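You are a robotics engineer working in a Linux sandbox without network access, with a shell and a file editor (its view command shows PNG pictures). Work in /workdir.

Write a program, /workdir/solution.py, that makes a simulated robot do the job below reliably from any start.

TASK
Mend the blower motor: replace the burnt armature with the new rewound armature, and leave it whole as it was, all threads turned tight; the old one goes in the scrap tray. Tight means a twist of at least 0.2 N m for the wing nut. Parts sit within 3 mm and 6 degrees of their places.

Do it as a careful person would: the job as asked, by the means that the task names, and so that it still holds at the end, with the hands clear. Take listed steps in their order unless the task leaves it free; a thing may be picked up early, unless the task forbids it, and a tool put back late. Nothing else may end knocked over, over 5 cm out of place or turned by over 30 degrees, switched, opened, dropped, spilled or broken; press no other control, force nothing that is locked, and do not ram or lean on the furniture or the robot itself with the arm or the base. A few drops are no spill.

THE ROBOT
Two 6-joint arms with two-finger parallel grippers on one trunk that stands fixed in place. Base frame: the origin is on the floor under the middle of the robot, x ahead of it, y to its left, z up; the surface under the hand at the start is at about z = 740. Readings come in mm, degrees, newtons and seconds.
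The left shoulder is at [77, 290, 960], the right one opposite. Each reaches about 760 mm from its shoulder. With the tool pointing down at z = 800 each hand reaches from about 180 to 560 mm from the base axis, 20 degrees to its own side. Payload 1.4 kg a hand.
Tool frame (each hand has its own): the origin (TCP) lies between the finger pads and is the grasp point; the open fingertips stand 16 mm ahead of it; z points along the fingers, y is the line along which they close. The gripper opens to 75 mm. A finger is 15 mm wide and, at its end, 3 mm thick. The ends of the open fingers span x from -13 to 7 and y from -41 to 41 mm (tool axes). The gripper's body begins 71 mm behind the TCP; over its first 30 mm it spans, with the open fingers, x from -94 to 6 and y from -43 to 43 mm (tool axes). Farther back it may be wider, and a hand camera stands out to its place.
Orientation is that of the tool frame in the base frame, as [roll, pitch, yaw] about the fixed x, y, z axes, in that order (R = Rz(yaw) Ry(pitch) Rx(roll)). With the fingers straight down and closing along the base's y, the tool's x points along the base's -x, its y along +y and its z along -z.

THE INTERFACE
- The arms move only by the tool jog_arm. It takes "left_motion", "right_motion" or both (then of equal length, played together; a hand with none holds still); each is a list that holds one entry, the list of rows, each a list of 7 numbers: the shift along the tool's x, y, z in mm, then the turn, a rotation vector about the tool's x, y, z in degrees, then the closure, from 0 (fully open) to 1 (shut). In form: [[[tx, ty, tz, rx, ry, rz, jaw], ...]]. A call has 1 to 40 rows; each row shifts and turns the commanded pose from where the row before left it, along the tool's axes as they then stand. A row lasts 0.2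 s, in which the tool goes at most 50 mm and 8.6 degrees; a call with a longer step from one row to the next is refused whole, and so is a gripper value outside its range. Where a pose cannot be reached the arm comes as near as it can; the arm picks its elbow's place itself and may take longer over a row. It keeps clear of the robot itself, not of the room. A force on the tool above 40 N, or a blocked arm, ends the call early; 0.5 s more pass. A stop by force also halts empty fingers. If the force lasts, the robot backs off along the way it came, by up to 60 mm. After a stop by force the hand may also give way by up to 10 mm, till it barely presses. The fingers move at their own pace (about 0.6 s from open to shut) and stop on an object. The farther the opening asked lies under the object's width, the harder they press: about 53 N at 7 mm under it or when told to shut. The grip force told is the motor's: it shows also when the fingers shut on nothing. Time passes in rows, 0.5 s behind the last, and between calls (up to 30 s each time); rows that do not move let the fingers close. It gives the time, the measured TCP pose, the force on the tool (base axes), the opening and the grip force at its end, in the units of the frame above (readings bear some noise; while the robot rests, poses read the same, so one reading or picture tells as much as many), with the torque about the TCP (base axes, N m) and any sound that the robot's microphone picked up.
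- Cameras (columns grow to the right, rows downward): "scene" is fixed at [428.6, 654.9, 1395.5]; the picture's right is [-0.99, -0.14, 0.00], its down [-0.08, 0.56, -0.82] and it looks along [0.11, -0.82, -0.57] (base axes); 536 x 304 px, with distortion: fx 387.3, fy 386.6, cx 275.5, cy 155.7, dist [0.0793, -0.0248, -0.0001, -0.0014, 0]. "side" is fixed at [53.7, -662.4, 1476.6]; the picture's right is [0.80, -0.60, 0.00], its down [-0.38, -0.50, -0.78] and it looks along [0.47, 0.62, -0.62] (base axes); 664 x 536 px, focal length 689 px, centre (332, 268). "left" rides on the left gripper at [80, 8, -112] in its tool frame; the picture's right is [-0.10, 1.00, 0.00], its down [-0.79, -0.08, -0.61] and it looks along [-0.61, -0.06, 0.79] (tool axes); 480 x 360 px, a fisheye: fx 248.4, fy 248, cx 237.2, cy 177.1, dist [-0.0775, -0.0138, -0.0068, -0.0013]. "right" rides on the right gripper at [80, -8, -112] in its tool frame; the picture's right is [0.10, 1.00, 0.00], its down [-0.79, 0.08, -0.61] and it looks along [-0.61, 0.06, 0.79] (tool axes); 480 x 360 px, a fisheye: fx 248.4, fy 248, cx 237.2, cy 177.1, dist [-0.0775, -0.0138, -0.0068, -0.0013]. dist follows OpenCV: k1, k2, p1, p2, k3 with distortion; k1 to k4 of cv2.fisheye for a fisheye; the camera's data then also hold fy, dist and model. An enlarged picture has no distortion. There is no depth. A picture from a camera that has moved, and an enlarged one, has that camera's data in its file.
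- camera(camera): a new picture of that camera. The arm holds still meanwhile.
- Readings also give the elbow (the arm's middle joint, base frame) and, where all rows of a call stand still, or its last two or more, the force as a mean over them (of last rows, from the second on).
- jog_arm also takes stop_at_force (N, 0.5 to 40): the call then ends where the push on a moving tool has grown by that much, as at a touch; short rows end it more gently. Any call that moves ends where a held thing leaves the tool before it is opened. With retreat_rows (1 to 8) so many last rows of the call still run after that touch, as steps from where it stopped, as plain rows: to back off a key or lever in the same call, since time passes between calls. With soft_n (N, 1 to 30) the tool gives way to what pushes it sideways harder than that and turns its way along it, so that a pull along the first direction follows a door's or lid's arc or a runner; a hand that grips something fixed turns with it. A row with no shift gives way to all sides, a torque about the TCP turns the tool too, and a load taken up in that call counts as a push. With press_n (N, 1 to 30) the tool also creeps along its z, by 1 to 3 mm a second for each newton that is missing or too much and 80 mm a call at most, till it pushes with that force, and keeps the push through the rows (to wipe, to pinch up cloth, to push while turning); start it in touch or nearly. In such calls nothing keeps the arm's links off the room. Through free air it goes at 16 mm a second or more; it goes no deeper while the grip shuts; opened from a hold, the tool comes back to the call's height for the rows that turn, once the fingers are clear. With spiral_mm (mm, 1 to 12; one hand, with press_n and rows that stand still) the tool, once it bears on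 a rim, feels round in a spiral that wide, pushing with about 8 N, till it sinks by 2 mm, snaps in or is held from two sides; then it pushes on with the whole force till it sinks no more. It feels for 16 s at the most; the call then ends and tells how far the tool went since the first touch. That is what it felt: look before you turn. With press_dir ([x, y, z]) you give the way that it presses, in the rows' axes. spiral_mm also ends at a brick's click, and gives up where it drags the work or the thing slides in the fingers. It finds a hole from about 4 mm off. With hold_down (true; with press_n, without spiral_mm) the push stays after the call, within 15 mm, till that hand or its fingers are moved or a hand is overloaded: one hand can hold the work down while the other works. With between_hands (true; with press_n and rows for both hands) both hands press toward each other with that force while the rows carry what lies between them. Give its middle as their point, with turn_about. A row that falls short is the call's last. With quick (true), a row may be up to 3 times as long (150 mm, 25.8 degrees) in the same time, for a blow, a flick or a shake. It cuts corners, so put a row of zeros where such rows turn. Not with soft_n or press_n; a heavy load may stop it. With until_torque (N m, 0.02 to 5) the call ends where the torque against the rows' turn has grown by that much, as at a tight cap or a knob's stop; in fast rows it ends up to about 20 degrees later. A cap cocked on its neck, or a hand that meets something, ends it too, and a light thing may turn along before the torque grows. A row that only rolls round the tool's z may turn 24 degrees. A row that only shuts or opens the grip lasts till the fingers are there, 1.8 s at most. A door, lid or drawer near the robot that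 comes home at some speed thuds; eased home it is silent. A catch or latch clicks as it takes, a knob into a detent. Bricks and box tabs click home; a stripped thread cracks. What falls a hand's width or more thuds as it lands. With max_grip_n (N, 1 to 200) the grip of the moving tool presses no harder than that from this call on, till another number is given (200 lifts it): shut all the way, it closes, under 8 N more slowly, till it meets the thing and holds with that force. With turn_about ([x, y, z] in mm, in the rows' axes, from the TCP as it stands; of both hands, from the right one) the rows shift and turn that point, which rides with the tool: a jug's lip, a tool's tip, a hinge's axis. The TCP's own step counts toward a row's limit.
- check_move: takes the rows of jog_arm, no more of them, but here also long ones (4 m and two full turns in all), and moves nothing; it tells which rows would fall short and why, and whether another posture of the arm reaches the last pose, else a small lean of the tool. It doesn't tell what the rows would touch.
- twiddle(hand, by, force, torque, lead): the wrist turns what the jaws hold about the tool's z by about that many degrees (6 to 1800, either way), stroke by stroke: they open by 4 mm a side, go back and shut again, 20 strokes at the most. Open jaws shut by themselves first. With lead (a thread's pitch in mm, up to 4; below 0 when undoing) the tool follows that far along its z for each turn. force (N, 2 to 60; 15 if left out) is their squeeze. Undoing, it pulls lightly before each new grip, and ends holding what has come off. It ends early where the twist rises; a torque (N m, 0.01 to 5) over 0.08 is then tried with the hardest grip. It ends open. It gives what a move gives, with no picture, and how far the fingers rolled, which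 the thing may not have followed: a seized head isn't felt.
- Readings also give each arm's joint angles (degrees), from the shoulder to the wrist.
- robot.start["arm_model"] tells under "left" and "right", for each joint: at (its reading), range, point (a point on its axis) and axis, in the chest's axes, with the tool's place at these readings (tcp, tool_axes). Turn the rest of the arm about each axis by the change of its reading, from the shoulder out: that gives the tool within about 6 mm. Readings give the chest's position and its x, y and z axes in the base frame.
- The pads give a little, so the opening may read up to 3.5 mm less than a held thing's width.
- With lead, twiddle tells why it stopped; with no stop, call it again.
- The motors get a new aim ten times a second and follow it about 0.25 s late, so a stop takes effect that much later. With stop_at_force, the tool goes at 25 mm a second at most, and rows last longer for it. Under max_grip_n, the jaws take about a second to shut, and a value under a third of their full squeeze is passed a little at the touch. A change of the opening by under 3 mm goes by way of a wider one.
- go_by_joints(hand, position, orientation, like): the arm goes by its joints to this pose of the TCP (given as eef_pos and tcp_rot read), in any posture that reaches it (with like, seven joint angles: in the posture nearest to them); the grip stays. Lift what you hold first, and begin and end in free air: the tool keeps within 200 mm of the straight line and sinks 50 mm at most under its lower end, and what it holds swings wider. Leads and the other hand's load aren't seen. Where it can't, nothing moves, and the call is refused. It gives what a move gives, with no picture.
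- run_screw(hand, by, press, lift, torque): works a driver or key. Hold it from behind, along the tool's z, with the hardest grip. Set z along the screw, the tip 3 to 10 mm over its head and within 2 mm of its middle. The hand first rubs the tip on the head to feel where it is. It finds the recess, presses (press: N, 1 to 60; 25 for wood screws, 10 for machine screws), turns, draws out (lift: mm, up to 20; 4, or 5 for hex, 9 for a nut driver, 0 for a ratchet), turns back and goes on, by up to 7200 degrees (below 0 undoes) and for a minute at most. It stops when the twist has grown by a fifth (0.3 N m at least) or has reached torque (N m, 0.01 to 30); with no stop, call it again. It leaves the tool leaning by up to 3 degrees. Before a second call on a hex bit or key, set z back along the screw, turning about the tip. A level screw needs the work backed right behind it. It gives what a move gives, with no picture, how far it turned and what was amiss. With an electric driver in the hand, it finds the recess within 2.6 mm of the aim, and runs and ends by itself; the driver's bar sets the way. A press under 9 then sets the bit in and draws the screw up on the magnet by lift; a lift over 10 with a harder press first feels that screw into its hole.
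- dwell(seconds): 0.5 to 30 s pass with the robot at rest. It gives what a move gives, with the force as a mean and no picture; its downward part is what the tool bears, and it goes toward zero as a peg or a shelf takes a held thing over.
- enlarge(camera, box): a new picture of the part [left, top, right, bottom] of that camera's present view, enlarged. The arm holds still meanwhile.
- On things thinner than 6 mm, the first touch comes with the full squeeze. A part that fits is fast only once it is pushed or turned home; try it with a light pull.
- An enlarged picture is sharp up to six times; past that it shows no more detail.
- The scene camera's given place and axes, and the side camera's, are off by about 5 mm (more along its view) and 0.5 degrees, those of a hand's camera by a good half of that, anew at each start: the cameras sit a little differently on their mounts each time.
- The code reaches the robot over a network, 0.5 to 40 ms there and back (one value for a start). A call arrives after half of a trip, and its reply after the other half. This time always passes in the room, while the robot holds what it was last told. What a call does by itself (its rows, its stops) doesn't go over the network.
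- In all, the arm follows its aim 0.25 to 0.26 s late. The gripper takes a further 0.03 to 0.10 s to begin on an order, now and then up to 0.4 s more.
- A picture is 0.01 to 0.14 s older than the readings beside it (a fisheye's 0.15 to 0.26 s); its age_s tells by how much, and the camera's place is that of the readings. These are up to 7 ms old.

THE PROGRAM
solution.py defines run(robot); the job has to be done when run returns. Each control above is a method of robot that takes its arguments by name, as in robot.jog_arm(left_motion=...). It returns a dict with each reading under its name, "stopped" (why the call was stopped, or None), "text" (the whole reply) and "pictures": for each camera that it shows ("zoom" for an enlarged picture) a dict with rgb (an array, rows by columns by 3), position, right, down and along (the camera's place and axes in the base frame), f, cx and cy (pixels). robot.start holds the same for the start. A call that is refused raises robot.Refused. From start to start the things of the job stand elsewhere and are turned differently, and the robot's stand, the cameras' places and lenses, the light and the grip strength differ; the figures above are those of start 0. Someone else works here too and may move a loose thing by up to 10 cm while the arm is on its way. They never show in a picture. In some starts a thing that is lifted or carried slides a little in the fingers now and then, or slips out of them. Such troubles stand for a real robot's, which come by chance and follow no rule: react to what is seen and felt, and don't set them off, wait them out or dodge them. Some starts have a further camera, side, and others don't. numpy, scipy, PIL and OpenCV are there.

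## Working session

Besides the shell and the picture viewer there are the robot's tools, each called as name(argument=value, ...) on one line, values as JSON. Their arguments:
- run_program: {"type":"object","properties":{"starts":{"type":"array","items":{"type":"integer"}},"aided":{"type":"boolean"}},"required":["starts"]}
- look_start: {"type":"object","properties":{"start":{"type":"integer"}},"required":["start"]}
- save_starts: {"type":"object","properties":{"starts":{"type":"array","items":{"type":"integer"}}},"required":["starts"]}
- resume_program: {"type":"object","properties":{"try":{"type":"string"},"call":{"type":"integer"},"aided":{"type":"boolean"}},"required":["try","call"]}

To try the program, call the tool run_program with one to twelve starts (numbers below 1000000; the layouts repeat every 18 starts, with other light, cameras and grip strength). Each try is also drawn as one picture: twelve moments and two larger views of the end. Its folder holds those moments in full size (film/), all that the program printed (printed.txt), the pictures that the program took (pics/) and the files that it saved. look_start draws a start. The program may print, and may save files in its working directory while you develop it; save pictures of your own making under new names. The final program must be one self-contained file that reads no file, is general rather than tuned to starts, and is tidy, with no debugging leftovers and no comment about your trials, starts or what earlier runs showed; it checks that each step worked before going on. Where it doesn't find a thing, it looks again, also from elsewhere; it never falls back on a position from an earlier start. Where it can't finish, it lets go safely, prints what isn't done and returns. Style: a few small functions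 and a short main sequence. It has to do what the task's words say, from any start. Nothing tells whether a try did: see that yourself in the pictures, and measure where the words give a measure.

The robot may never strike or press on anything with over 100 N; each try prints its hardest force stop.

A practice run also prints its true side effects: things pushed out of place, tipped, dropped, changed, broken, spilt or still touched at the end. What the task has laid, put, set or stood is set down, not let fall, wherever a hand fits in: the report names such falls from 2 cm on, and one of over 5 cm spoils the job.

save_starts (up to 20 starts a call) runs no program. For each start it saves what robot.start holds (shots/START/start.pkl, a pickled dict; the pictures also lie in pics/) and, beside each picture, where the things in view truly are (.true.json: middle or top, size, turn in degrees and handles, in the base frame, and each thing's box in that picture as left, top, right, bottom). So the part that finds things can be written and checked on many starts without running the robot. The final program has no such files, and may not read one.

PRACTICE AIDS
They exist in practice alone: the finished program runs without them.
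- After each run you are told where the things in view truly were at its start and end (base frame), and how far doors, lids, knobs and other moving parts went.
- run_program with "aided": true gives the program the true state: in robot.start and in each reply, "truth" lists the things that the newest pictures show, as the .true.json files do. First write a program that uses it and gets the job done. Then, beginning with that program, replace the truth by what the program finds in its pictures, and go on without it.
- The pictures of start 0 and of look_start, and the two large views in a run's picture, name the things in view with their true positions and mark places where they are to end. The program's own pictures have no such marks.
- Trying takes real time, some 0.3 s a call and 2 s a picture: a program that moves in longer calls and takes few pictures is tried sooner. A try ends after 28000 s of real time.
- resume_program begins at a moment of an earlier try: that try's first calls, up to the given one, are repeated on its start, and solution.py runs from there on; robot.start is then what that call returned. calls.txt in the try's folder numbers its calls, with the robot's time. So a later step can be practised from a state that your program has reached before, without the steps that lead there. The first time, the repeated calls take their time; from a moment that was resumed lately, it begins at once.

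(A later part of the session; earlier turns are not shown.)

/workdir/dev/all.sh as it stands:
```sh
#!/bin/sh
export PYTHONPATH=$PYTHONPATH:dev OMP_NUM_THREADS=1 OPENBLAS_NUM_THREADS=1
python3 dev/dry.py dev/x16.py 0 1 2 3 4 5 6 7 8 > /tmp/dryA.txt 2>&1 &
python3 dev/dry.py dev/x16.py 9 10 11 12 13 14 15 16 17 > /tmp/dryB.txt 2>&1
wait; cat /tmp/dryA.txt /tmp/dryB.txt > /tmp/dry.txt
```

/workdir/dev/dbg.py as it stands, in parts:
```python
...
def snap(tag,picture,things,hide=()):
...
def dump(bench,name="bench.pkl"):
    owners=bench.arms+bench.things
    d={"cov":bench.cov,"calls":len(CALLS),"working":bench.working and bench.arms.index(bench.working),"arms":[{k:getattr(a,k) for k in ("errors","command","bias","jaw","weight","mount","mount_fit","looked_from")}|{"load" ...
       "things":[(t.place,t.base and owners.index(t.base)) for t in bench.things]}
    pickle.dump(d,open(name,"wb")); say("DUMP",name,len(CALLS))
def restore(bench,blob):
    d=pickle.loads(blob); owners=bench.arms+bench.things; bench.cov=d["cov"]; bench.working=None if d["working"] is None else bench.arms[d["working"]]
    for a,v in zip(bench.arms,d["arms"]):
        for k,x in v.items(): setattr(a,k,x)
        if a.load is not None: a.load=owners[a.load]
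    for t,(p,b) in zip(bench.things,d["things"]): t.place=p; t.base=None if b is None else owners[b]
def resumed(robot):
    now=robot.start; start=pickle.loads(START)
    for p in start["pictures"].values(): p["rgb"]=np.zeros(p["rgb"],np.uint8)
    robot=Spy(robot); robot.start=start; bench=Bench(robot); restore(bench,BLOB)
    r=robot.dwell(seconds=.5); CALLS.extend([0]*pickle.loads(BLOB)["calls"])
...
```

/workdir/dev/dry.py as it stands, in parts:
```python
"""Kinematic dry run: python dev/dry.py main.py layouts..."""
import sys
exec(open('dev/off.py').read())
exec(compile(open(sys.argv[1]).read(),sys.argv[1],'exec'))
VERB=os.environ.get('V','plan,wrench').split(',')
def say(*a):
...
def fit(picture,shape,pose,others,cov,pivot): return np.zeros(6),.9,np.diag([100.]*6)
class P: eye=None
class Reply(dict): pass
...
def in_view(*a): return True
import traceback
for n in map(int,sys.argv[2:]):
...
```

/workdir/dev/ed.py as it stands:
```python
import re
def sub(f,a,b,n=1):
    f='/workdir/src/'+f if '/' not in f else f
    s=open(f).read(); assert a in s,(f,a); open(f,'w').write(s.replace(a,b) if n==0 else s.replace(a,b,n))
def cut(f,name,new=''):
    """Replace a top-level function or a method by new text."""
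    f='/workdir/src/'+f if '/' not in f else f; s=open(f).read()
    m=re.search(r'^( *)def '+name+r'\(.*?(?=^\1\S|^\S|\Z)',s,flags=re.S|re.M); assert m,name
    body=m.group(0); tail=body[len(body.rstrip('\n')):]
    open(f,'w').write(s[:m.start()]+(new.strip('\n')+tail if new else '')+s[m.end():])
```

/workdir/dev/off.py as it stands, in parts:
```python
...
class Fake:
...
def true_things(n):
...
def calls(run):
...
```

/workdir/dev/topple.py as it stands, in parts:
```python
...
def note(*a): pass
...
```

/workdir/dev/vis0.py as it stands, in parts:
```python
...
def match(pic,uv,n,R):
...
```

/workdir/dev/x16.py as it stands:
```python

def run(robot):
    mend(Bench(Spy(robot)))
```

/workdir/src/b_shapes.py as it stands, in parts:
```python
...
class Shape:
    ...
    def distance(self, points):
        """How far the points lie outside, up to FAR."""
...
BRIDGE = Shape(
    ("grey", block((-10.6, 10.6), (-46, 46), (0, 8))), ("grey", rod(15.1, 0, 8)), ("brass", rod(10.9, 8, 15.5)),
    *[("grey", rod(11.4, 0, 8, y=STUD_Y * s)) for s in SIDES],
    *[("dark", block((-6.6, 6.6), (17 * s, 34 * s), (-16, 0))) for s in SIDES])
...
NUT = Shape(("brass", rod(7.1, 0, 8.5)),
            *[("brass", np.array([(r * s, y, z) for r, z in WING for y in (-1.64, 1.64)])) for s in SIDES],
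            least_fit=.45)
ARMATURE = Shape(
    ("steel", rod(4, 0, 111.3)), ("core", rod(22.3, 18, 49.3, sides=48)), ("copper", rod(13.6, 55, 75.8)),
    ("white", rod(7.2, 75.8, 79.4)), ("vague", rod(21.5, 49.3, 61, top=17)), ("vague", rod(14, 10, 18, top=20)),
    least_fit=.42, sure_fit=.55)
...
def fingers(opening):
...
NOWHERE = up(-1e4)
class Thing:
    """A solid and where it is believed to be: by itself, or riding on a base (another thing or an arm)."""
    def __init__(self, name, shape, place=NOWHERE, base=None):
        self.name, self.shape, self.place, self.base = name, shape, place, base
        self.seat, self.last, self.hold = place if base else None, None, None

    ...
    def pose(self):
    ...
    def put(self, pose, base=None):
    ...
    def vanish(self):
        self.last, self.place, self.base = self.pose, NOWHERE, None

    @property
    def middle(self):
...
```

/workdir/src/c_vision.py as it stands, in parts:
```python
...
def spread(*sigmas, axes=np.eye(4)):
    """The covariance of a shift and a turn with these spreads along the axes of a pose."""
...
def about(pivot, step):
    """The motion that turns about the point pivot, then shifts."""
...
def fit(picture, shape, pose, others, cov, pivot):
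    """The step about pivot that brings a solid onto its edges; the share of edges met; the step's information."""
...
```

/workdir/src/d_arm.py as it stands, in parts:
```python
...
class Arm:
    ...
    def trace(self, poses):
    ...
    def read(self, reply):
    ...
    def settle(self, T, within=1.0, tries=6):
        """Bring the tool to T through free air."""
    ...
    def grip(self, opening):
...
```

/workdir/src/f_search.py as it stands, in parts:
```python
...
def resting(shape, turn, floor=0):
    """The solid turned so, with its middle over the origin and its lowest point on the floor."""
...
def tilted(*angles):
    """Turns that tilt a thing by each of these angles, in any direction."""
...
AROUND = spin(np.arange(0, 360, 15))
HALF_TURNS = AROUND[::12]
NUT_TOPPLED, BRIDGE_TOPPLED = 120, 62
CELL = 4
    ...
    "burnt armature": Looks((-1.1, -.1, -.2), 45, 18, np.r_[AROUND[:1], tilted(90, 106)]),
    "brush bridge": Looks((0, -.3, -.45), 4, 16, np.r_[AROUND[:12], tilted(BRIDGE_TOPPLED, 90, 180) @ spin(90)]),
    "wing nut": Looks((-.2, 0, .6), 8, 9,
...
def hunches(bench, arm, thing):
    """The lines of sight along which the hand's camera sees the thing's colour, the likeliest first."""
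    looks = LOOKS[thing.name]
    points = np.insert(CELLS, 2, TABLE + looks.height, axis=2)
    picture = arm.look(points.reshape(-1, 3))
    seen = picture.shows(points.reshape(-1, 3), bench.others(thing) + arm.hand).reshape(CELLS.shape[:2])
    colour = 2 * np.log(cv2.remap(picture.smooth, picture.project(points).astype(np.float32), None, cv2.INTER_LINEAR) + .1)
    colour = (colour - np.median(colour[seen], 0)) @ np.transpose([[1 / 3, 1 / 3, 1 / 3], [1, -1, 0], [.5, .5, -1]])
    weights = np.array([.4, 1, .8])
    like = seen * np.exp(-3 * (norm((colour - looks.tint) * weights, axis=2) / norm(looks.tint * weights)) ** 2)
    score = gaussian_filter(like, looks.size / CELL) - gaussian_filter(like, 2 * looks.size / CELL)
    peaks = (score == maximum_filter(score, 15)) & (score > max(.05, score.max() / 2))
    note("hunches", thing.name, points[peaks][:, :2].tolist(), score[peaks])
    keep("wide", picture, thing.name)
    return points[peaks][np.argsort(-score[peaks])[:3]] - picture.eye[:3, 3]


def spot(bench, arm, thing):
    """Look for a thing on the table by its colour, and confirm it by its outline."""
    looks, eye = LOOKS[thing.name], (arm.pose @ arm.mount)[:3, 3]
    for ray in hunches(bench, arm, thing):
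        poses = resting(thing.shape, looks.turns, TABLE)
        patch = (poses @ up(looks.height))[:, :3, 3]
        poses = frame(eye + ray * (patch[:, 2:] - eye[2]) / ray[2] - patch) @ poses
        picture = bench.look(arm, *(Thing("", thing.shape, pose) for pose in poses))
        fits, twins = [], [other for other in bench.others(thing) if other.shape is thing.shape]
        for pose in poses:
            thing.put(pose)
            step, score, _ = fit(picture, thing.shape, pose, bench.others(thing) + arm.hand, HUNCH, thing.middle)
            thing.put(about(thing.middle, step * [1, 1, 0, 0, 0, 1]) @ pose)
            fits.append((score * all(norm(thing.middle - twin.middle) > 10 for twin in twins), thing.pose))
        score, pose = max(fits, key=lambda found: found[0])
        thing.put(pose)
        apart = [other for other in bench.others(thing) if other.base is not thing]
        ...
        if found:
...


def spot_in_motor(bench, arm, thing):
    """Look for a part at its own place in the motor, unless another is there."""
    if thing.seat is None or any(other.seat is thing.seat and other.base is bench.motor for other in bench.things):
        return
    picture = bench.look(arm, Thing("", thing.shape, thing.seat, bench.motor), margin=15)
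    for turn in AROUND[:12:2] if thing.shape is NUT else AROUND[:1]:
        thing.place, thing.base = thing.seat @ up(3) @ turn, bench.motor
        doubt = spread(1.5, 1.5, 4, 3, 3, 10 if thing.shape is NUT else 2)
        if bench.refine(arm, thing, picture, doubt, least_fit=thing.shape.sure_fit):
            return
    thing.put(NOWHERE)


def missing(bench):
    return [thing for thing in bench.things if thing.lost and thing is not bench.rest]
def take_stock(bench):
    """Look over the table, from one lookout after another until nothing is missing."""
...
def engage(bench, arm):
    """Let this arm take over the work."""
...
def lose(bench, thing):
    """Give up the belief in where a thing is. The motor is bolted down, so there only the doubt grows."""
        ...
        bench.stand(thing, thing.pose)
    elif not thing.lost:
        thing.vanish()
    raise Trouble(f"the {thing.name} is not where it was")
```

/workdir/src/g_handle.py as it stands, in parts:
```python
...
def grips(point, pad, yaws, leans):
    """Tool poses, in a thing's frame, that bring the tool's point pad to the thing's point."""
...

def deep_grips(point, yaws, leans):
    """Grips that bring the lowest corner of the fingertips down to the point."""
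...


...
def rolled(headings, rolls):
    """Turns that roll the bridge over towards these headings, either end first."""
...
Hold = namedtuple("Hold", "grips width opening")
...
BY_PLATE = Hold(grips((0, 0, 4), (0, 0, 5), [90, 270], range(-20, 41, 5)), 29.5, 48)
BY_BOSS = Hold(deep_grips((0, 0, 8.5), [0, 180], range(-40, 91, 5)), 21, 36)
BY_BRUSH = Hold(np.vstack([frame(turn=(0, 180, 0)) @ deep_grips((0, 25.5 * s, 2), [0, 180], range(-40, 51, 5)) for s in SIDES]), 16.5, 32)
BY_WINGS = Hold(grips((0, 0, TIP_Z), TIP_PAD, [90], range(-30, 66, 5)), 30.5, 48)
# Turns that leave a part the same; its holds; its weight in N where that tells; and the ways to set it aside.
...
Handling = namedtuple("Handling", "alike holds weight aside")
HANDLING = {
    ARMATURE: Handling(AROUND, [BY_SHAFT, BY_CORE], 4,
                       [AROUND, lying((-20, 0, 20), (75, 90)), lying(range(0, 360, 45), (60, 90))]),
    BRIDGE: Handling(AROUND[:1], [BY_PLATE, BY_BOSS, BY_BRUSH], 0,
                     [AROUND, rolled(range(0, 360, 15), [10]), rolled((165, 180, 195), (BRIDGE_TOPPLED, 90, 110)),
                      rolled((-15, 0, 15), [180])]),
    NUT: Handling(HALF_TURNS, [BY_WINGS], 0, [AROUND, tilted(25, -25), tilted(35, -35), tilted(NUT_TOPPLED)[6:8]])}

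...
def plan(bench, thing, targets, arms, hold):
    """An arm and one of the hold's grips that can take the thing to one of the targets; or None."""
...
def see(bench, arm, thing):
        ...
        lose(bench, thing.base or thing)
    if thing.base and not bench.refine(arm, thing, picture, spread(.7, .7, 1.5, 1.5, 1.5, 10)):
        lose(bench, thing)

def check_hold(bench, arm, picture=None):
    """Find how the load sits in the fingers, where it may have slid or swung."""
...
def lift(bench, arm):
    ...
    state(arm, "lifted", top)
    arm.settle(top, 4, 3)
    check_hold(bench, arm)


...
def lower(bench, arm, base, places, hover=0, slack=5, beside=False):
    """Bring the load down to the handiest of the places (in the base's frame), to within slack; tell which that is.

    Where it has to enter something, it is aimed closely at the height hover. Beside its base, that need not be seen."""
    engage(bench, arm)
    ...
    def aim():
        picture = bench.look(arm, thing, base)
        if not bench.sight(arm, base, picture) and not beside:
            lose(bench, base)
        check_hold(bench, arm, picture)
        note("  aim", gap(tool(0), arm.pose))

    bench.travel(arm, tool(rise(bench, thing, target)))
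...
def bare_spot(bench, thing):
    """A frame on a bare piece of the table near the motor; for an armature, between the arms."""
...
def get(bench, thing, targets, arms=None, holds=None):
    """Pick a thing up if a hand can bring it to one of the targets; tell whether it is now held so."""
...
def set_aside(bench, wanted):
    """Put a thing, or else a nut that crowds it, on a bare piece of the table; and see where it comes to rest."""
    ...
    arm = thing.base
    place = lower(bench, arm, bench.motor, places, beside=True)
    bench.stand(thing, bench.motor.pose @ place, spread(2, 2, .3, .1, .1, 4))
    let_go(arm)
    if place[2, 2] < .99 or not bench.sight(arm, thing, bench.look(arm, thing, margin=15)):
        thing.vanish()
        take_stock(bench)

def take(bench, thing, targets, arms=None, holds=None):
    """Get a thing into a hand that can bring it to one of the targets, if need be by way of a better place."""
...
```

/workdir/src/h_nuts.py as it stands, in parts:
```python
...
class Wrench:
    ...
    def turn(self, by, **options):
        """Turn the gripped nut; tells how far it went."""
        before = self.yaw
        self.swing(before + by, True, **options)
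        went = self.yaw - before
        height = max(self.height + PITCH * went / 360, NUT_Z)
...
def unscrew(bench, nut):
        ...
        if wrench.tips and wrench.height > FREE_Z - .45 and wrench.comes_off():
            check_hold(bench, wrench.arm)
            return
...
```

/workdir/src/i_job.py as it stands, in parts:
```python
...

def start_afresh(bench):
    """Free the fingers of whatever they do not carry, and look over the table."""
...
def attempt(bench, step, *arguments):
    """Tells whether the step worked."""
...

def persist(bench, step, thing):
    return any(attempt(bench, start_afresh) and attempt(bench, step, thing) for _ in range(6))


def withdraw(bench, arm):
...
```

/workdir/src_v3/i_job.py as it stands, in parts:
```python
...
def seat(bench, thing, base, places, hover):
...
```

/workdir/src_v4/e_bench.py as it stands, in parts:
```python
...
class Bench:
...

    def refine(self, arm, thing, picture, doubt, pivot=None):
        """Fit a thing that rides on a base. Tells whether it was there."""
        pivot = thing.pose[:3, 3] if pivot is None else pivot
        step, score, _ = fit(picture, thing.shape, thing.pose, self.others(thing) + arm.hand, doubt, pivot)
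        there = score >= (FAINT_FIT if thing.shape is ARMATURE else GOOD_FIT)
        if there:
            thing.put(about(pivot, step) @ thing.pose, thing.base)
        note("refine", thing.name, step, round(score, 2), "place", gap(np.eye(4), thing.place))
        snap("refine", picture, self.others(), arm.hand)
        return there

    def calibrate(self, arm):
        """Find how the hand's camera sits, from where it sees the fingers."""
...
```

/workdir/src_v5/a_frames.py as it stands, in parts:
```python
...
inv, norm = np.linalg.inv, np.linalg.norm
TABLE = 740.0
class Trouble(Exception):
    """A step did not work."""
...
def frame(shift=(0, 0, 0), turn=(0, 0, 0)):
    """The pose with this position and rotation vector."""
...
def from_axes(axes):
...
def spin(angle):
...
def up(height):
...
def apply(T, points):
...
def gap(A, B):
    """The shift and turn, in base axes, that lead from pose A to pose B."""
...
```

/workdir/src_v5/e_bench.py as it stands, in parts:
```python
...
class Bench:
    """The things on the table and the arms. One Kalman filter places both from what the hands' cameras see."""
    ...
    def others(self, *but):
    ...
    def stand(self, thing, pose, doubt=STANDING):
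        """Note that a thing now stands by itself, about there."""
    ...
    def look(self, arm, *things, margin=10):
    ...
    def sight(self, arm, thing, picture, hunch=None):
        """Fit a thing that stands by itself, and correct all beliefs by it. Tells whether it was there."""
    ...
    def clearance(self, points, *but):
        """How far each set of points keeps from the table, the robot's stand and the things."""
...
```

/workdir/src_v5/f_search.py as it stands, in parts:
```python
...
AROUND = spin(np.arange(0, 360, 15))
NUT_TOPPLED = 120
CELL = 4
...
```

View /workdir/my/a.png

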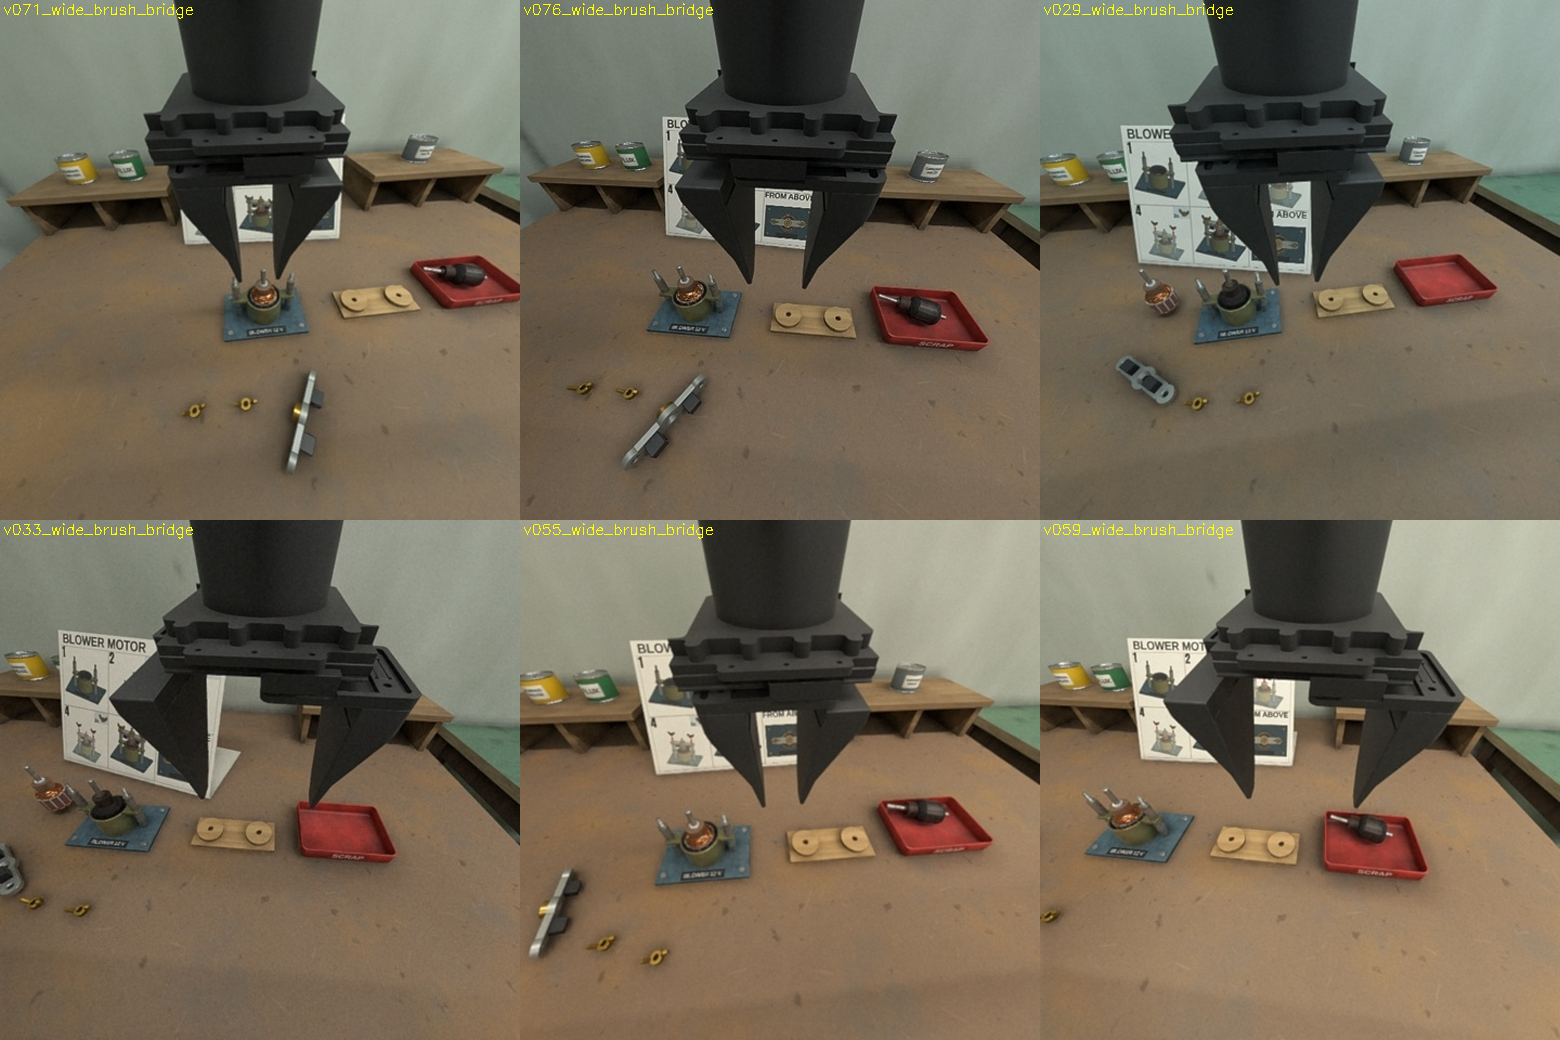

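```bash
cd /workdir && export PYTHONPATH=$PYTHONPATH:dev && python3 - <<'E'
from ed import *
sub('b_shapes.py','self.seat, self.last, self.hold = place if base else None, None, None','self.seat, self.last, self.hold = place if base else None, NOWHERE, None')
sub('f_search.py','''    peaks = (score == maximum_filter(score, 15)) & (score > max(.05, score.max() / 2))
''','''    odds = score / (150 + norm(points - thing.last[:3, 3], axis=2))
    peaks = (score == maximum_filter(score, 15)) & (score > .05) & (odds > odds.max() / 3)
''')
sub('f_search.py','np.argsort(-score[peaks])[:3]','np.argsort(-odds[peaks])[:3]')
sub('f_search.py','''        thing.put(pose)
        apart =''','''        swapped = thing.shape is BRIDGE and pose[:3, 1] @ thing.last[:3, 1] < 0  # its two ends look alike
        thing.put(pose @ spin(180 * swapped))
        apart =''')
cut('f_search.py','spot_in_motor','''
def spot_in_motor(bench, arm, thing):
    """Look for a part at its own place in the motor, unless another is there."""
    if thing.seat is None or any(other.seat is thing.seat and other.base is bench.motor for other in bench.things):
        return
    picture = bench.look(arm, Thing("", thing.shape, thing.seat, bench.motor), margin=15)
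    doubt, fits = spread(1.5, 1.5, 4, 3, 3, 10 if thing.shape is NUT else 2), []
    for turn in AROUND[:12:2] if thing.shape is NUT else AROUND[:1]:
        thing.place, thing.base = thing.seat @ up(3) @ turn, bench.motor
        fits.append((bench.refine(arm, thing, picture, doubt), thing.place))
    score, thing.place = max(fits, key=lambda found: found[0])
    if score < thing.shape.sure_fit:
        thing.put(NOWHERE)
''')
cut('e_bench.py','refine','''
    def refine(self, arm, thing, picture, doubt, pivot=None):
        """Fit a thing that rides on a base. Tells how much of it was seen; 0 if it was not there."""
        pivot = thing.pose[:3, 3] if pivot is None else pivot
        step, score, _ = fit(picture, thing.shape, thing.pose, self.others(thing) + arm.hand, doubt, pivot)
        there = score >= thing.shape.least_fit
        if there:
            thing.put(about(pivot, step) @ thing.pose, thing.base)
        note("refine", thing.name, step, round(score, 2), "place", gap(np.eye(4), thing.place))
        snap("refine", picture, self.others(), arm.hand)
        return score * there
''')
E
grep -h "^refine" runs/050_*/log.txt runs/044_*/log.txt | python3 -c "
import sys,re,collections,numpy as np
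d=collections.defaultdict(list)
for l in sys.stdin:
    m=re.match(r'refine (.*?) \[.*?\] ([0-9.]+) place \[(.*)\]',l); p=np.array(m[3].split(),float)
    on=abs(p[2])>60 and abs(p[3])<8 and abs(p[4])<8 or (abs(p[2]-10)<6 and abs(p[3])<8 and abs(p[4])<8)
    d[m[1],bool(on)].append(float(m[2]))
for k,v in d.items(): print(k,len(v),np.histogram(v,np.arange(0,1.01,.05))[0])
"
```

```text
('wing nut', True) 419 [  0   1   5   2   8   5   6   1   6  10   7   3   1   1   0   1  44 144
 157  17]
('wing nut', False) 166 [ 0  0  0  0  1  0  0  0  0  0  0  0  0  0  5 19 49 56 33  3]
('brush bridge', True) 144 [20  0  0  3 37 15  7  4  3  1  0  0  0  0  0  0  1  7 38  8]
('brush bridge', False) 137 [ 0  0  0  0  0  0  2  4  3  8  6  1  0 30  0  4 19 12 44  4]
('burnt armature', True) 54 [ 0  0  5  6  6  1  0  0  0  0  0  0  0  2  3 14 16  1  0  0]
('burnt armature', False) 35 [ 0  0  0  0  0  0  0  0  0  0  0  0  5  9  2  6 12  1  0  0]
('new armature', False) 55 [ 0  0  0  0  0  0  0  0  0  0  0  2  2 11 18 14  6  2  0  0]
('new armature', True) 20 [0 0 0 0 2 0 0 0 0 0 0 0 1 7 8 1 1 0 0 0]
```

```bash
cd /workdir && export PYTHONPATH=$PYTHONPATH:dev && python3 - <<'E'
from ed import *
sub('g_handle.py','''    if thing.base and not bench.refine(arm, thing, picture, spread(.7, .7, 1.5, 1.5, 1.5, 10)):
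''','''    if thing.base and bench.refine(arm, thing, picture, spread(.7, .7, 1.5, 1.5, 1.5, 10)) < thing.shape.sure_fit:
''')
cut('g_handle.py','check_hold','''
def see_load(bench, arm, picture=None):
    """Find how the load sits in the fingers, where it may have slid or swung. Tells whether it was seen."""
    thing, place = arm.load, arm.load.place
    picture = picture or bench.look(arm, thing, margin=20)
    for swing, doubt in ((0, 1), (0, 9), (30, 9), (-30, 9), (60, 9), (-60, 9)):
        thing.place = frame(turn=(0, swing, 0)) @ place
        if bench.refine(arm, thing, picture, doubt * spread(3, .5, 3, 1, 3, 2, axes=arm.pose), arm.pose[:3, 3]):
            return True
    thing.place = place
    return False
''')
sub('g_handle.py','''    arm.settle(top, 4, 3)
    check_hold(bench, arm)
''','''    arm.settle(top, 4, 3)
    see_load(bench, arm)
''')
sub('h_nuts.py','check_hold(bench, wrench.arm)','see_load(bench, wrench.arm)')
sub('g_handle.py','''        if not bench.sight(arm, base, picture) and not beside:
            lose(bench, base)
        check_hold(bench, arm, picture)
''','''        if not bench.sight(arm, base, picture) and not beside:
            lose(bench, base)
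        if not see_load(bench, arm, picture) and not beside:
            raise Trouble(f"cannot see how the {thing.name} sits in the hand")
''')
sub('g_handle.py','''    Where it has to enter something, it is aimed closely at the height hover. Beside its base, that need not be seen."""''','''    Where it has to enter something, it is aimed closely at the height hover. Beside its base, it may go unseen."""''')
sub('g_handle.py','place = lower(bench, arm, bench.motor, places, beside=True)','place = lower(bench, arm, bench.motor, places, slack=25, beside=True)')
sub('g_handle.py','if place[2, 2] < .99 or not','if place[2, 2] < .999 or not')
sub('h_nuts.py','''        before = self.yaw
        self.swing(before + by, True, **options)
''','''        before, width = self.yaw, self.arm.opening
        self.swing(before + by, True, **options)
        if abs(self.arm.opening - width) > 2.5:
            self.arm.grip(45)
            lose(self.bench, self.nut)
''')
cut('i_job.py','start_afresh','''
def start_afresh(bench, unload):
    """Free the fingers of whatever they do not carry, and on request of that too; then look over the table."""
    for arm in bench.arms:
        if arm.load and unload:
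            load = arm.load
            set_aside(bench, load)
            load.vanish()
        if not arm.load and arm.opening < 35:
            arm.grip(arm.opening + 25)
    take_stock(bench)
''')
cut('i_job.py','persist','''
def persist(bench, step, thing):
    return any(attempt(bench, start_afresh, count % 3 == 2) and attempt(bench, step, thing) for count in range(12))
''')
sub('b_shapes.py','''        self.last, self.place, self.base = self.pose, NOWHERE, None
''','''        if not self.lost:
            self.last, self.place, self.base = self.pose, NOWHERE, None
''')
sub('f_search.py','''    elif not thing.lost:
        thing.vanish()''','''    else:
        thing.vanish()''')
sub('/workdir/dev/dbg.py','''"things":[(t.place,t.base and owners.index(t.base)) for t in bench.things]}''','''"things":[(t.place,t.base and owners.index(t.base)) for t in bench.things],"extra":[(t.last,t.hold and tuple(t.hold)) for t in bench.things]}''')
sub('/workdir/dev/dbg.py','''t.base=None if b is None else owners[b]
''','''t.base=None if b is None else owners[b]
    for t,(l,h) in zip(bench.things,d.get("extra",[])): t.last=l; t.hold=h and Hold(*h)
    for a in bench.arms:
        if a.load and not a.load.hold: a.load.hold=HANDLING[a.load.shape].holds[0]
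''')
E
./build.sh dev/x16.py && python3 - <<'E'
import pickle,sys
sys.path.insert(0,'dev')
exec(open('dev/off.py').read())
# opening change in strokes of the normal runs
import collections
for run in ['050_start%d'%n for n in (90,91,92,94,96,97,99,103,104,105)]:
    c=[x for x in calls(run) if x[0]=='jog_arm']; last={}; out=[]
    for name,kw,r in c:
        h='left' if 'left_motion' in kw else 'right'; o=r[h+'_opening']
        if 'quick' in kw and kw[h+'_motion'][0][0][6]==1 and h in last: out.append(round(o-last[h],1))
        last[h]=o
    out=np.array(out); print(run,len(out),out[abs(out)>.5])
E
```

```text
050_start90 138 []
050_start91 128 []
050_start92 110 [-28.1]
050_start94 38 [-28.2]
050_start96 100 []
050_start97 98 []
050_start99 104 [-28.4 -25.9  -5. ]
050_start103 93 []
050_start104 112 [-28.4]
050_start105 106 []
```

```bash
cd /workdir && export PYTHONPATH=$PYTHONPATH:dev && time V=plan,wrench,TROUBLE,lower,travel sh dev/all.sh; python3 dev/drysum.py; grep -c . /tmp/dry.txt; grep -n "FAILED\|TROUBLE\|Not done" /tmp/dry.txt | head
```

```text
0: >(368,109)l24 >(329,70)l11 bruL20/26 >(388,210)l20 burR40/27 burR40/27 >(525,-311)l39 newL40/27 newL40/27 bruL20/26 winL25/29 winL10/31  124  436  37190 21 
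1: >(408,170)l20 >(349,200)l11 bruL20/20 >(352,90)l20 burL20/24 >(547,-161)l62 newL20/30 bruL20/20 winL20/30 winL10/25  109  430  36305 14 
2: >(368,109)l24 >(329,70)l11 bruL20/26 >(388,210)l20 burR40/27 burR40/27 >(525,-389)l39 newL20/30 newL20/30 bruL20/26 winL25/29 winL10/31  124  435  37095 14 
3: >(330,300)l0 >(390,310)l0 bruL1/27 >(330,40)l0 burL50/25 >(474,-212)l38 newL20/30 bruL1/27 winL5/31 winL5/31  103  349  33020 12 
4: >(368,109)l24 >(329,70)l11 bruL20/26 >(388,210)l20 burR40/27 burR40/27 >(525,-389)l39 newL40/27 newL40/27 bruL20/26 winL25/29 winL10/31  124  436  37240 15 
5: >(369,210)l11 >(330,170)l0 bruL5/27 >(330,310)l0 burR50/25 burR50/25 >(537,-281)l26 newL10/31 newL10/31 bruL5/27 winL10/31 winL5/30  118  354  33780 15 
6: >(369,210)l11 >(330,170)l0 bruL5/27 >(390,310)l0 burR50/25 burR50/25 >(537,-281)l26 newL20/30 newL20/30 bruL5/27 winL10/31 winL5/30  118  354  33900 17 
7: >(369,160)l14 >(330,120)l0 bruL15/27 >(391,260)l14 burR40/26 burR40/26 >(525,-339)l39 newR40/26 bruL15/27 bruL15/27 winL15/30 winL5/27  123  435  37055 13 
8: >(370,310)l0 >(330,270)l0 bruL1/27 >(390,410)l0 burL40/27 >(525,-111)l39 newL40/27 bruL1/27 winL5/31 winL5/31  103  352  33605 13 
9: >(369,160)l14 >(330,120)l0 bruL15/27 >(391,260)l14 burR40/26 burR40/26 >(525,-339)l39 newL40/27 newL40/27 bruL15/27 winL15/30 winL5/27  124  434  36910 20 
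10: >(370,260)l0 >(370,330)l0 bruL1/27 >(390,430)l0 burL40/26 >(511,-160)l39 newL10/31 bruL1/27 winL5/28 winL5/31  103  348  33245 15 
11: >(330,400)l0 >(390,410)l0 bruL1/27 >(330,140)l0 burL40/27 >(475,-111)l39 newL30/29 bruL1/27 winL5/31 winL5/31  103  348  33145 12 
12: >(370,260)l0 >(330,220)l0 bruL1/27 >(390,360)l0 burL40/26 >(511,-160)l39 newL30/29 bruL1/27 winL5/28 winL5/31  103  348  33215 13 
13: >(370,260)l0 >(330,220)l0 bruL1/27 >(390,360)l0 burL40/26 >(511,-160)l39 newL10/31 bruL1/27 winL5/28 winL5/31  103  348  33165 15 
14: >(389,260)l14 >(330,250)l0 bruL15/27 >(411,360)l14 burR40/26 burR40/26 >(525,-261)l39 newL20/30 newL20/30 bruL15/27 winL15/30 winL5/27  124  434  37160 18 
15: >(330,310)l0 >(390,310)l0 bruL1/27 >(350,410)l0 burR40/25 burR40/25 >(487,-283)l39 newL10/31 newL10/31 bruL1/27 winL5/31 winL5/31  118  353  33915 17 
16: >(330,400)l0 >(390,410)l0 bruL1/27 >(330,510)l0 burL40/27 >(475,-111)l39 newL10/31 bruL1/27 winL5/31 winL5/31  103  348  33355 12 
17: >(369,210)l11 >(330,170)l0 bruL5/27 >(390,310)l0 burR50/25 burR50/25 >(537,-281)l26 newL30/29 newL30/29 bruL5/27 winL10/31 winL5/30  118  354  33930 12 
924
real	2m15.416s
user	4m22.579s
sys	0m2.133s
```

```bash
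cd /workdir && export PYTHONPATH=$PYTHONPATH:dev && python3 - <<'E'
from ed import *
sub('f_search.py','tilted(BRIDGE_TOPPLED, 90, 180) @ spin(90)','tilted(62, 90, 119, 180) @ spin(90)')
sub('f_search.py','NUT_TOPPLED, BRIDGE_TOPPLED = 120, 62','NUT_TOPPLED = 120')
sub('g_handle.py','(BRIDGE_TOPPLED, 90, 110)','(62, 90, 119)')
s=open('dev/dry.py').read()
head=s[:s.index('import traceback')].replace("exec(compile(open(sys.argv[1]).read(),sys.argv[1],'exec'))\n","")
open('dev/dryb.py','w').write(head+'''
import traceback,collections
rng=np.random.default_rng(int(os.environ.get('S',0))); tot=collections.Counter(); LOGS=[]
def settle_pose(T):
    y=T[:3,1]*[1,1,0]; y/=norm(y); x=np.cross(y,(0,0,1)); B=from_axes([x,y,(0,0,1)])
    roll=np.degrees(np.arctan2(T[:3,2]@x,T[2,2])); a=abs(roll)
    r=0 if a<18 else 62 if a<77 else 90 if a<106 else 119 if a<132 else 180
    m=apply(T,BRIDGE.middle[None])[0]
    return frame((m[0],m[1],0))@resting(BRIDGE,B@frame(turn=(0,np.sign(roll)*r,0)),TABLE),r
def spot(bench,arm,thing):
    P,r=settle_pose(thing.last); bench.stand(thing,P); LOGS.append(f'->{r}')
def note(*a):
    if a[0]=='plan' and a[2]: LOGS.append(f'{a[2][0][0]}{a[2][3]}/w{a[2][4]}')
    if a[0]=='TROUBLE': LOGS.append(str(a[2]))
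def pick(bench,thing,hold,arm,grip):
    engage(bench,arm); arm.q=arm.trace(up(30)@thing.pose@grip); thing.place,thing.base=inv(grip),arm; arm.load=thing; thing.hold=hold; arm.opening=hold.width
for n in map(int,sys.argv[1:]):
  for k in range(int(os.environ.get('K',4))):
    r=Fake(n); t=true_things(n); b=Bench(r); M=frame((*t["brush bridge"]["centre"][:2],TABLE)); N=dict(pics=0,calls=0,rows=0); t0=time.time()
    b.stand(b.motor,M); b.stand(b.rest,M@frame((-2,-220,0))); b.stand(b.tray,M@frame((18,-420,0))); b.new.place,b.new.base=b.new.seat,b.motor
    b.old.put(M@frame((18,-420,0))@resting(ARMATURE,tilted(90)[0],4),b.tray)
    for th in b.nuts: b.stand(th,bare_spot(b,th)@resting(th.shape,np.eye(4)))
    home=bare_spot(b,b.bridge)[:3,3]
    while 1:
        yaw=rng.uniform(-180,180); roll=rng.choice([62,90,119,180]); f=rng.uniform(-.1,1.1)
        P=frame((home*f+M[:3,3]*(1-f))*[1,1,0]+np.r_[rng.normal(size=2)*35,0])@resting(BRIDGE,spin(yaw)@frame(turn=(0,roll,0)),TABLE)
        if b.clearance(apply(P,BRIDGE.surface),b.bridge)>1: break
    b.stand(b.bridge,P); LOGS.clear(); b.working=b.arms[0]; b.arms[0].mount_fit=b.arms[1].mount_fit=1
    try: take(b,b.bridge,M@b.bridge.seat@AROUND[:1]); res='ok'
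    except Trouble as e: res=str(e)
    tot[res]+=1; print(n,P[:2,3].round(),round(yaw),roll,res,' '.join(LOGS),round(time.time()-t0),'s',flush=True)
print(tot)
''')
E
export OMP_NUM_THREADS=1 OPENBLAS_NUM_THREADS=1; (timeout 560 python3 dev/dryb.py 0 1 3 5 > /tmp/b1.txt 2>&1 &  S=1 timeout 560 python3 dev/dryb.py 7 8 10 11 > /tmp/b2.txt 2>&1; wait); cat /tmp/b1.txt /tmp/b2.txt
```

```text
Traceback (most recent call last):
  File "/workdir/dev/dryb.py", line 75, in <module>
    try: take(b,b.bridge,M@b.bridge.seat@AROUND[:1]); res='ok'
         ~~~~^^^^^^^^^^^^^^^^^^^^^^^^^^^^^^^^^^^^^^^
  File "src/g_handle.py", line 250, in take
    set_aside(bench, thing)
    ~~~~~~~~~^^^^^^^^^^^^^^
  File "src/g_handle.py", line 237, in set_aside
    place = lower(bench, arm, bench.motor, places, slack=25, beside=True)
  File "src/g_handle.py", line 180, in lower
    aim()
    ~~~^^
  File "src/g_handle.py", line 172, in aim
    picture = bench.look(arm, thing, base)
  File "src/e_bench.py", line 42, in look
    return arm.look(np.vstack([thing.corners for thing in things]), margin)
           ~~~~~~~~^^^^^^^^^^^^^^^^^^^^^^^^^^^^^^^^^^^^^^^^^^^^^^^^^^^^^^^^
  File "/workdir/dev/dryb.py", line 16, in look
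    p=P(); p.eye=s.pose@s.mount; N['pics']+=1; return p
TypeError: 'numpy.ndarray' object is not callable
Traceback (most recent call last):
  File "/workdir/dev/dryb.py", line 75, in <module>
    try: take(b,b.bridge,M@b.bridge.seat@AROUND[:1]); res='ok'
         ~~~~^^^^^^^^^^^^^^^^^^^^^^^^^^^^^^^^^^^^^^^
  File "src/g_handle.py", line 250, in take
    set_aside(bench, thing)
    ~~~~~~~~~^^^^^^^^^^^^^^
  File "src/g_handle.py", line 237, in set_aside
    place = lower(bench, arm, bench.motor, places, slack=25, beside=True)
  File "src/g_handle.py", line 180, in lower
    aim()
    ~~~^^
  File "src/g_handle.py", line 172, in aim
    picture = bench.look(arm, thing, base)
  File "src/e_bench.py", line 42, in look
    return arm.look(np.vstack([thing.corners for thing in things]), margin)
           ~~~~~~~~^^^^^^^^^^^^^^^^^^^^^^^^^^^^^^^^^^^^^^^^^^^^^^^^^^^^^^^^
  File "/workdir/dev/dryb.py", line 16, in look
    p=P(); p.eye=s.pose@s.mount; N['pics']+=1; return p
TypeError: 'numpy.ndarray' object is not callable
```

```bash
cd /workdir && export PYTHONPATH=$PYTHONPATH:dev && sed -i 's/^class P: eye=None/class Pic: eye=None/; s/p=P(); p.eye/p=Pic(); p.eye/' dev/dryb.py
export OMP_NUM_THREADS=1 OPENBLAS_NUM_THREADS=1; (timeout 560 python3 dev/dryb.py 0 1 3 5 > /tmp/b1.txt 2>&1 &  S=1 timeout 560 python3 dev/dryb.py 7 8 10 11 > /tmp/b2.txt 2>&1; wait); cat /tmp/b1.txt /tmp/b2.txt
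```

```text
0 [407. 189.] -131 119 no way to move the brush bridge l130/w16.5 ->119 l130/w16.5 ->119 l130/w16.5 ->119 l130/w16.5 ->119 l130/w16.5 ->119 66 s
0 [420. 169.] -5 119 no way to move the brush bridge l160/w16.5 ->180 l145/w16.5 ->119 l130/w16.5 ->119 l130/w16.5 ->119 l130/w16.5 ->119 58 s
0 [446. 165.] -64 180 no way to move the brush bridge l140/w16.5 ->119 l130/w16.5 ->119 l130/w16.5 ->119 l130/w16.5 ->119 l130/w16.5 ->119 61 s
0 [478. 207.] 140 90 ok l40/w21 l20/w29.5 2 s
1 [453. 335.] -161 62 ok l25/w21 l30/w29.5 2 s
1 [506. 365.] 29 180 no way to move the brush bridge l135/w16.5 ->119 l130/w16.5 ->119 l130/w16.5 ->119 l130/w16.5 ->119 l130/w16.5 ->119 57 s
1 [499. 354.] -21 90 no way to set the brush bridge aside  15 s
1 [437. 367.] 178 180 no way to move the brush bridge l135/w16.5 ->119 l130/w16.5 ->119 l130/w16.5 ->119 l130/w16.5 ->119 l130/w16.5 ->119 66 s
3 [348. 450.] 76 119 no way to move the brush bridge l150/w16.5 ->119 l130/w16.5 ->119 l130/w16.5 ->119 l130/w16.5 ->119 l130/w16.5 ->119 65 s
3 [359. 380.] -174 119 no way to move the brush bridge l130/w16.5 ->119 l130/w16.5 ->119 l130/w16.5 ->119 l130/w16.5 ->119 l130/w16.5 ->119 71 s
3 [309. 380.] 19 62 ok l40/w21 1 s
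3 [407. 369.] -31 90 ok l70/w21 1 s
5 [385. 274.] 55 119 no way to move the brush bridge l135/w16.5 ->119 l130/w16.5 ->119 l130/w16.5 ->119 l130/w16.5 ->119 l130/w16.5 ->119 69 s
7 [404. 258.] -28 180 no way to move the brush bridge l140/w16.5 ->119 l130/w16.5 ->119 l130/w16.5 ->119 l130/w16.5 ->119 l130/w16.5 ->119 68 s
7 [402. 191.] -170 180 no way to move the brush bridge l140/w16.5 ->119 l130/w16.5 ->119 l130/w16.5 ->119 l130/w16.5 ->119 l130/w16.5 ->119 56 s
7 [386. 277.] -107 119 no way to move the brush bridge l130/w16.5 ->119 l130/w16.5 ->119 l130/w16.5 ->119 l130/w16.5 ->119 l130/w16.5 ->119 64 s
7 [297. 261.] 173 90 no way to set the brush bridge aside  14 s
8 [358. 493.] -80 119 no way to move the brush bridge l130/w16.5 ->119 l130/w16.5 ->119 l130/w16.5 ->119 l130/w16.5 ->119 l130/w16.5 ->119 60 s
8 [463. 409.] 44 62 ok l55/w21 1 s
8 [377. 403.] 3 119 no way to set the brush bridge aside  14 s
8 [361. 414.] 66 119 no way to move the brush bridge l145/w16.5 ->119 l130/w16.5 ->119 l130/w16.5 ->119 l130/w16.5 ->119 l130/w16.5 ->119 68 s
10 [411. 349.] -111 90 ok l65/w21 1 s
10 [372. 411.] 110 180 no way to move the brush bridge l145/w16.5 ->119 l130/w16.5 ->119 l130/w16.5 ->119 l130/w16.5 ->119 l130/w16.5 ->119 66 s
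10 [429. 336.] 142 180 no way to move the brush bridge l140/w16.5 ->119 l130/w16.5 ->119 l130/w16.5 ->119 l130/w16.5 ->119 l130/w16.5 ->119 72 s
10 [380. 329.] 151 90 no way to set the brush bridge aside l1/w30.5 31 s
11 [428. 362.] 81 119 no way to set the brush bridge aside l1/w30.5 32 s
11 [362. 440.] 95 62 ok l45/w21 1 s
```

```bash
cd /workdir && export PYTHONPATH=$PYTHONPATH:dev && python3 - <<'E'
from ed import *
cut('g_handle.py','deep_grips','''
def deep_grips(point, yaws, leans, ledge=0):
    """Grips that bring the lowest corner of the fingertips down to the point, or as near as a ledge round it lets."""
    short = lambda lean: up(ledge * np.tan(np.radians(max(0, lean - 90, -lean - 48))))
    pad = lambda lean: (np.clip(lean / 3, -6, 6.5), 0, 16 - np.clip(lean - 45, 0, 45) / 10)
    return np.vstack([short(lean) @ grips(point, pad(lean), yaws, [lean]) for lean in leans])
''')
s=open('src/g_handle.py').read()
a=s.index('BY_BOSS = '); b=s.index('BY_WINGS = ')
s=s[:a]+'''BY_BOSS = Hold(deep_grips((0, 0, 8.5), [0, 180], range(-45, 91, 5)), 21, 36)
BY_BRUSH = Hold(np.vstack(HALF_TURNS[:, None] @ frame(turn=(0, 180, 0))
                          @ deep_grips((0, 25.5, 2), [0, 180], range(-75, 111, 5), ledge=14)), 16.5, 32)
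BY_FACES = Hold(np.vstack(HALF_TURNS[:, None] @ frame((0, 0, 7.75), (0, 90, 0))
                          @ grips((0, 0, 4), (0, 0, 12), [90, 270], range(-5, 46, 5))), 15, 32)
'''+s[b:]
a=s.index('    BRIDGE: Handling('); b=s.index('    NUT: Handling(')
s=s[:a]+'''    BRIDGE: Handling(AROUND[:1], [BY_PLATE, BY_BOSS, BY_BRUSH, BY_FACES], 0,
                     [AROUND, rolled(range(0, 360, 15), [10]),
                      *(rolled((-15, 0, 15), [roll]) for roll in (62, -62, 90, -90, 119, -119, 180))]),
'''+s[b:]
open('src/g_handle.py','w').write(s)
E
cat > dev/gripcheck.py <<'E'
exec(open('dev/off.py').read())
def dense(o):
    f=fingers(o); mix=np.array([(i,j,24-i-j) for i in range(25) for j in range(25-i)])/24
    p=(mix@np.array(f.faces)).reshape(-1,3); return p[p[:,2]>-45]
for name,h in dict(plate=BY_PLATE,boss=BY_BOSS,brush=BY_BRUSH,faces=BY_FACES).items():
    out=[]
    for g in h.grips[:len(h.grips)//(2 if name in('brush','faces') else 1)][::2]:
        c=min(BRIDGE.distance(apply(g@up(-b),dense(h.opening))).min() for b in (0,5,10,20))
        c2=BRIDGE.distance(apply(g,dense(int(h.width+4)))).min()
        pad=np.array([(x,s*(h.width/2-.3),z) for z in np.arange(-10,16.1,1) for x in np.arange(6.5,.9*z-20.2,-1) for s in(1,)])
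        area=(BRIDGE.distance(apply(g,pad))<0.01).sum()
        out.append((round(np.degrees(np.arccos(-g[2,2]*.99999))),round(c,1),round(c2,1),int(area)))
    print(name,len(h.grips),' '.join('%d:%.1f/%.1f/%d'%o for o in out))
E
python3 dev/gripcheck.py
cat > dev/canon.py <<'E'
import sys
exec(open('dev/off.py').read())
def note(*a): pass
for n in map(int,sys.argv[1:]):
    r=Fake(n); t=true_things(n); b=Bench(r); M=frame((*t["brush bridge"]["centre"][:2],TABLE))
    b.stand(b.motor,M); b.stand(b.rest,M@frame((-2,-220,0))); b.stand(b.tray,M@frame((18,-420,0))); b.new.place,b.new.base=b.new.seat,b.motor
    b.old.put(NOWHERE)
    for th in b.nuts: b.stand(th,bare_spot(b,th)@resting(th.shape,np.eye(4)))
    S=bare_spot(b,b.bridge); print(n,S[:2,3])
    names=['motor','up','10',62,-62,90,-90,119,-119,180]; T=[M@b.bridge.seat@AROUND[:1]]+[S@resting(BRIDGE,x) for x in HANDLING[BRIDGE].aside]
    for i,roll in list(enumerate(names))[3:]:
        b.stand(b.bridge,S@resting(BRIDGE,rolled([0],[roll])[0])); t0=time.time(); res=[]
        for nm,tg in list(zip(names,T)):
            if nm==roll: continue
            for k,h in enumerate(HANDLING[BRIDGE].holds):
                if k and k<3 and plan(b,b.bridge,tg,b.arms[:1],h): res.append(f'{nm}:{"PBrF"[k]}'); break
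        print('  ',roll,res,round(time.time()-t0),flush=True)
E
export OMP_NUM_THREADS=1 OPENBLAS_NUM_THREADS=1; (timeout 500 python3 dev/canon.py 0 > /tmp/b1.txt 2>&1 &  timeout 500 python3 dev/canon.py 8 > /tmp/b2.txt 2>&1; wait); cat /tmp/b1.txt /tmp/b2.txt
```

```text
plate 26 20:8.7/1.4/70 15:8.7/1.4/70 10:8.7/1.4/70 5:8.7/1.4/70 0:8.7/1.4/72 5:8.7/1.4/70 10:8.7/1.4/70 15:8.7/1.4/70 20:8.7/1.4/70 25:8.7/1.4/70 30:8.7/1.4/72 35:8.7/1.4/72 40:8.7/1.4/70
boss 56 45:0.6/0.6/46 40:0.6/0.6/50 35:0.6/0.6/49 30:0.6/0.6/47 25:0.6/0.6/49 20:0.6/0.6/47 15:0.3/0.3/52 10:0.1/0.1/55 5:0.1/0.1/55 0:0.5/0.5/64 5:0.1/0.1/55 10:-0.0/-0.0/56 15:0.1/0.1/49 20:0.5/0.5/39 25:0.5/0.5/40 30:0.5/0.5/42 35:0.5/0.5/43 40:0.5/0.5/43 45:0.5/0.5/43 50:0.2/0.2/48 55:-0.1/-0.1/49 60:-0.2/-0.2/50 65:-0.3/-0.3/52 70:-0.4/-0.4/54 75:-0.3/-0.3/56 80:-0.1/-0.1/58 85:0.2/0.2/57 90:0.5/0.5/64
brush 152 105:1.8/1.2/65 110:2.0/1.2/80 115:1.9/1.2/96 120:1.9/1.2/118 125:2.0/1.2/139 130:2.1/1.2/155 135:2.1/1.2/160 140:2.1/1.2/165 145:2.1/1.2/167 150:2.1/1.2/169 155:2.1/1.2/168 160:2.1/1.2/167 165:1.8/1.2/173 170:1.6/1.2/181 175:1.6/1.2/188 180:2.0/1.2/209 175:1.6/1.2/181 170:1.5/1.2/164 165:1.6/1.2/147 160:2.0/1.2/131 155:2.0/1.2/141 150:2.0/1.2/145 145:2.0/1.2/149 140:2.0/1.2/150 135:2.0/1.2/150 130:1.7/1.2/154 125:1.4/1.2/160 120:1.2/1.2/163 115:1.2/1.2/166 110:1.1/1.1/165 105:1.2/1.2/165 100:1.4/1.2/166 95:1.7/1.2/165 90:2.0/1.2/177 85:1.8/1.2/148 80:1.6/1.2/131 75:1.4/1.2/116 70:1.4/1.2/101
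faces 44 90:2.2/1.4/159 90:2.9/1.4/155 90:4.0/1.4/156 90:4.6/1.4/154 90:5.2/1.4/155 90:6.2/1.4/154 90:5.9/1.4/157 90:5.1/1.4/156 90:4.3/1.4/157 90:3.5/1.4/158 90:2.7/1.4/160
0 [370. 210.]
   62 ['motor:B', 'up:B', '10:B', '90:B'] 6
   -62 ['up:B', '10:B', '-90:r', '-119:r'] 7
   90 ['motor:B', '62:B', '119:r'] 12
   -90 ['-62:r', '-119:r'] 13
   119 ['90:r'] 13
   -119 ['-62:r', '-90:r'] 13
   180 [] 13
8 [370. 410.]
   62 ['motor:B', 'up:B', '10:B', '90:B'] 6
   -62 ['up:B', '10:B', '-90:r', '-119:r'] 6
   90 ['motor:B', '62:B', '119:r'] 12
   -90 ['-62:r', '-119:r'] 13
   119 ['90:r'] 12
   -119 ['-62:r', '-90:r'] 13
   180 [] 13
```

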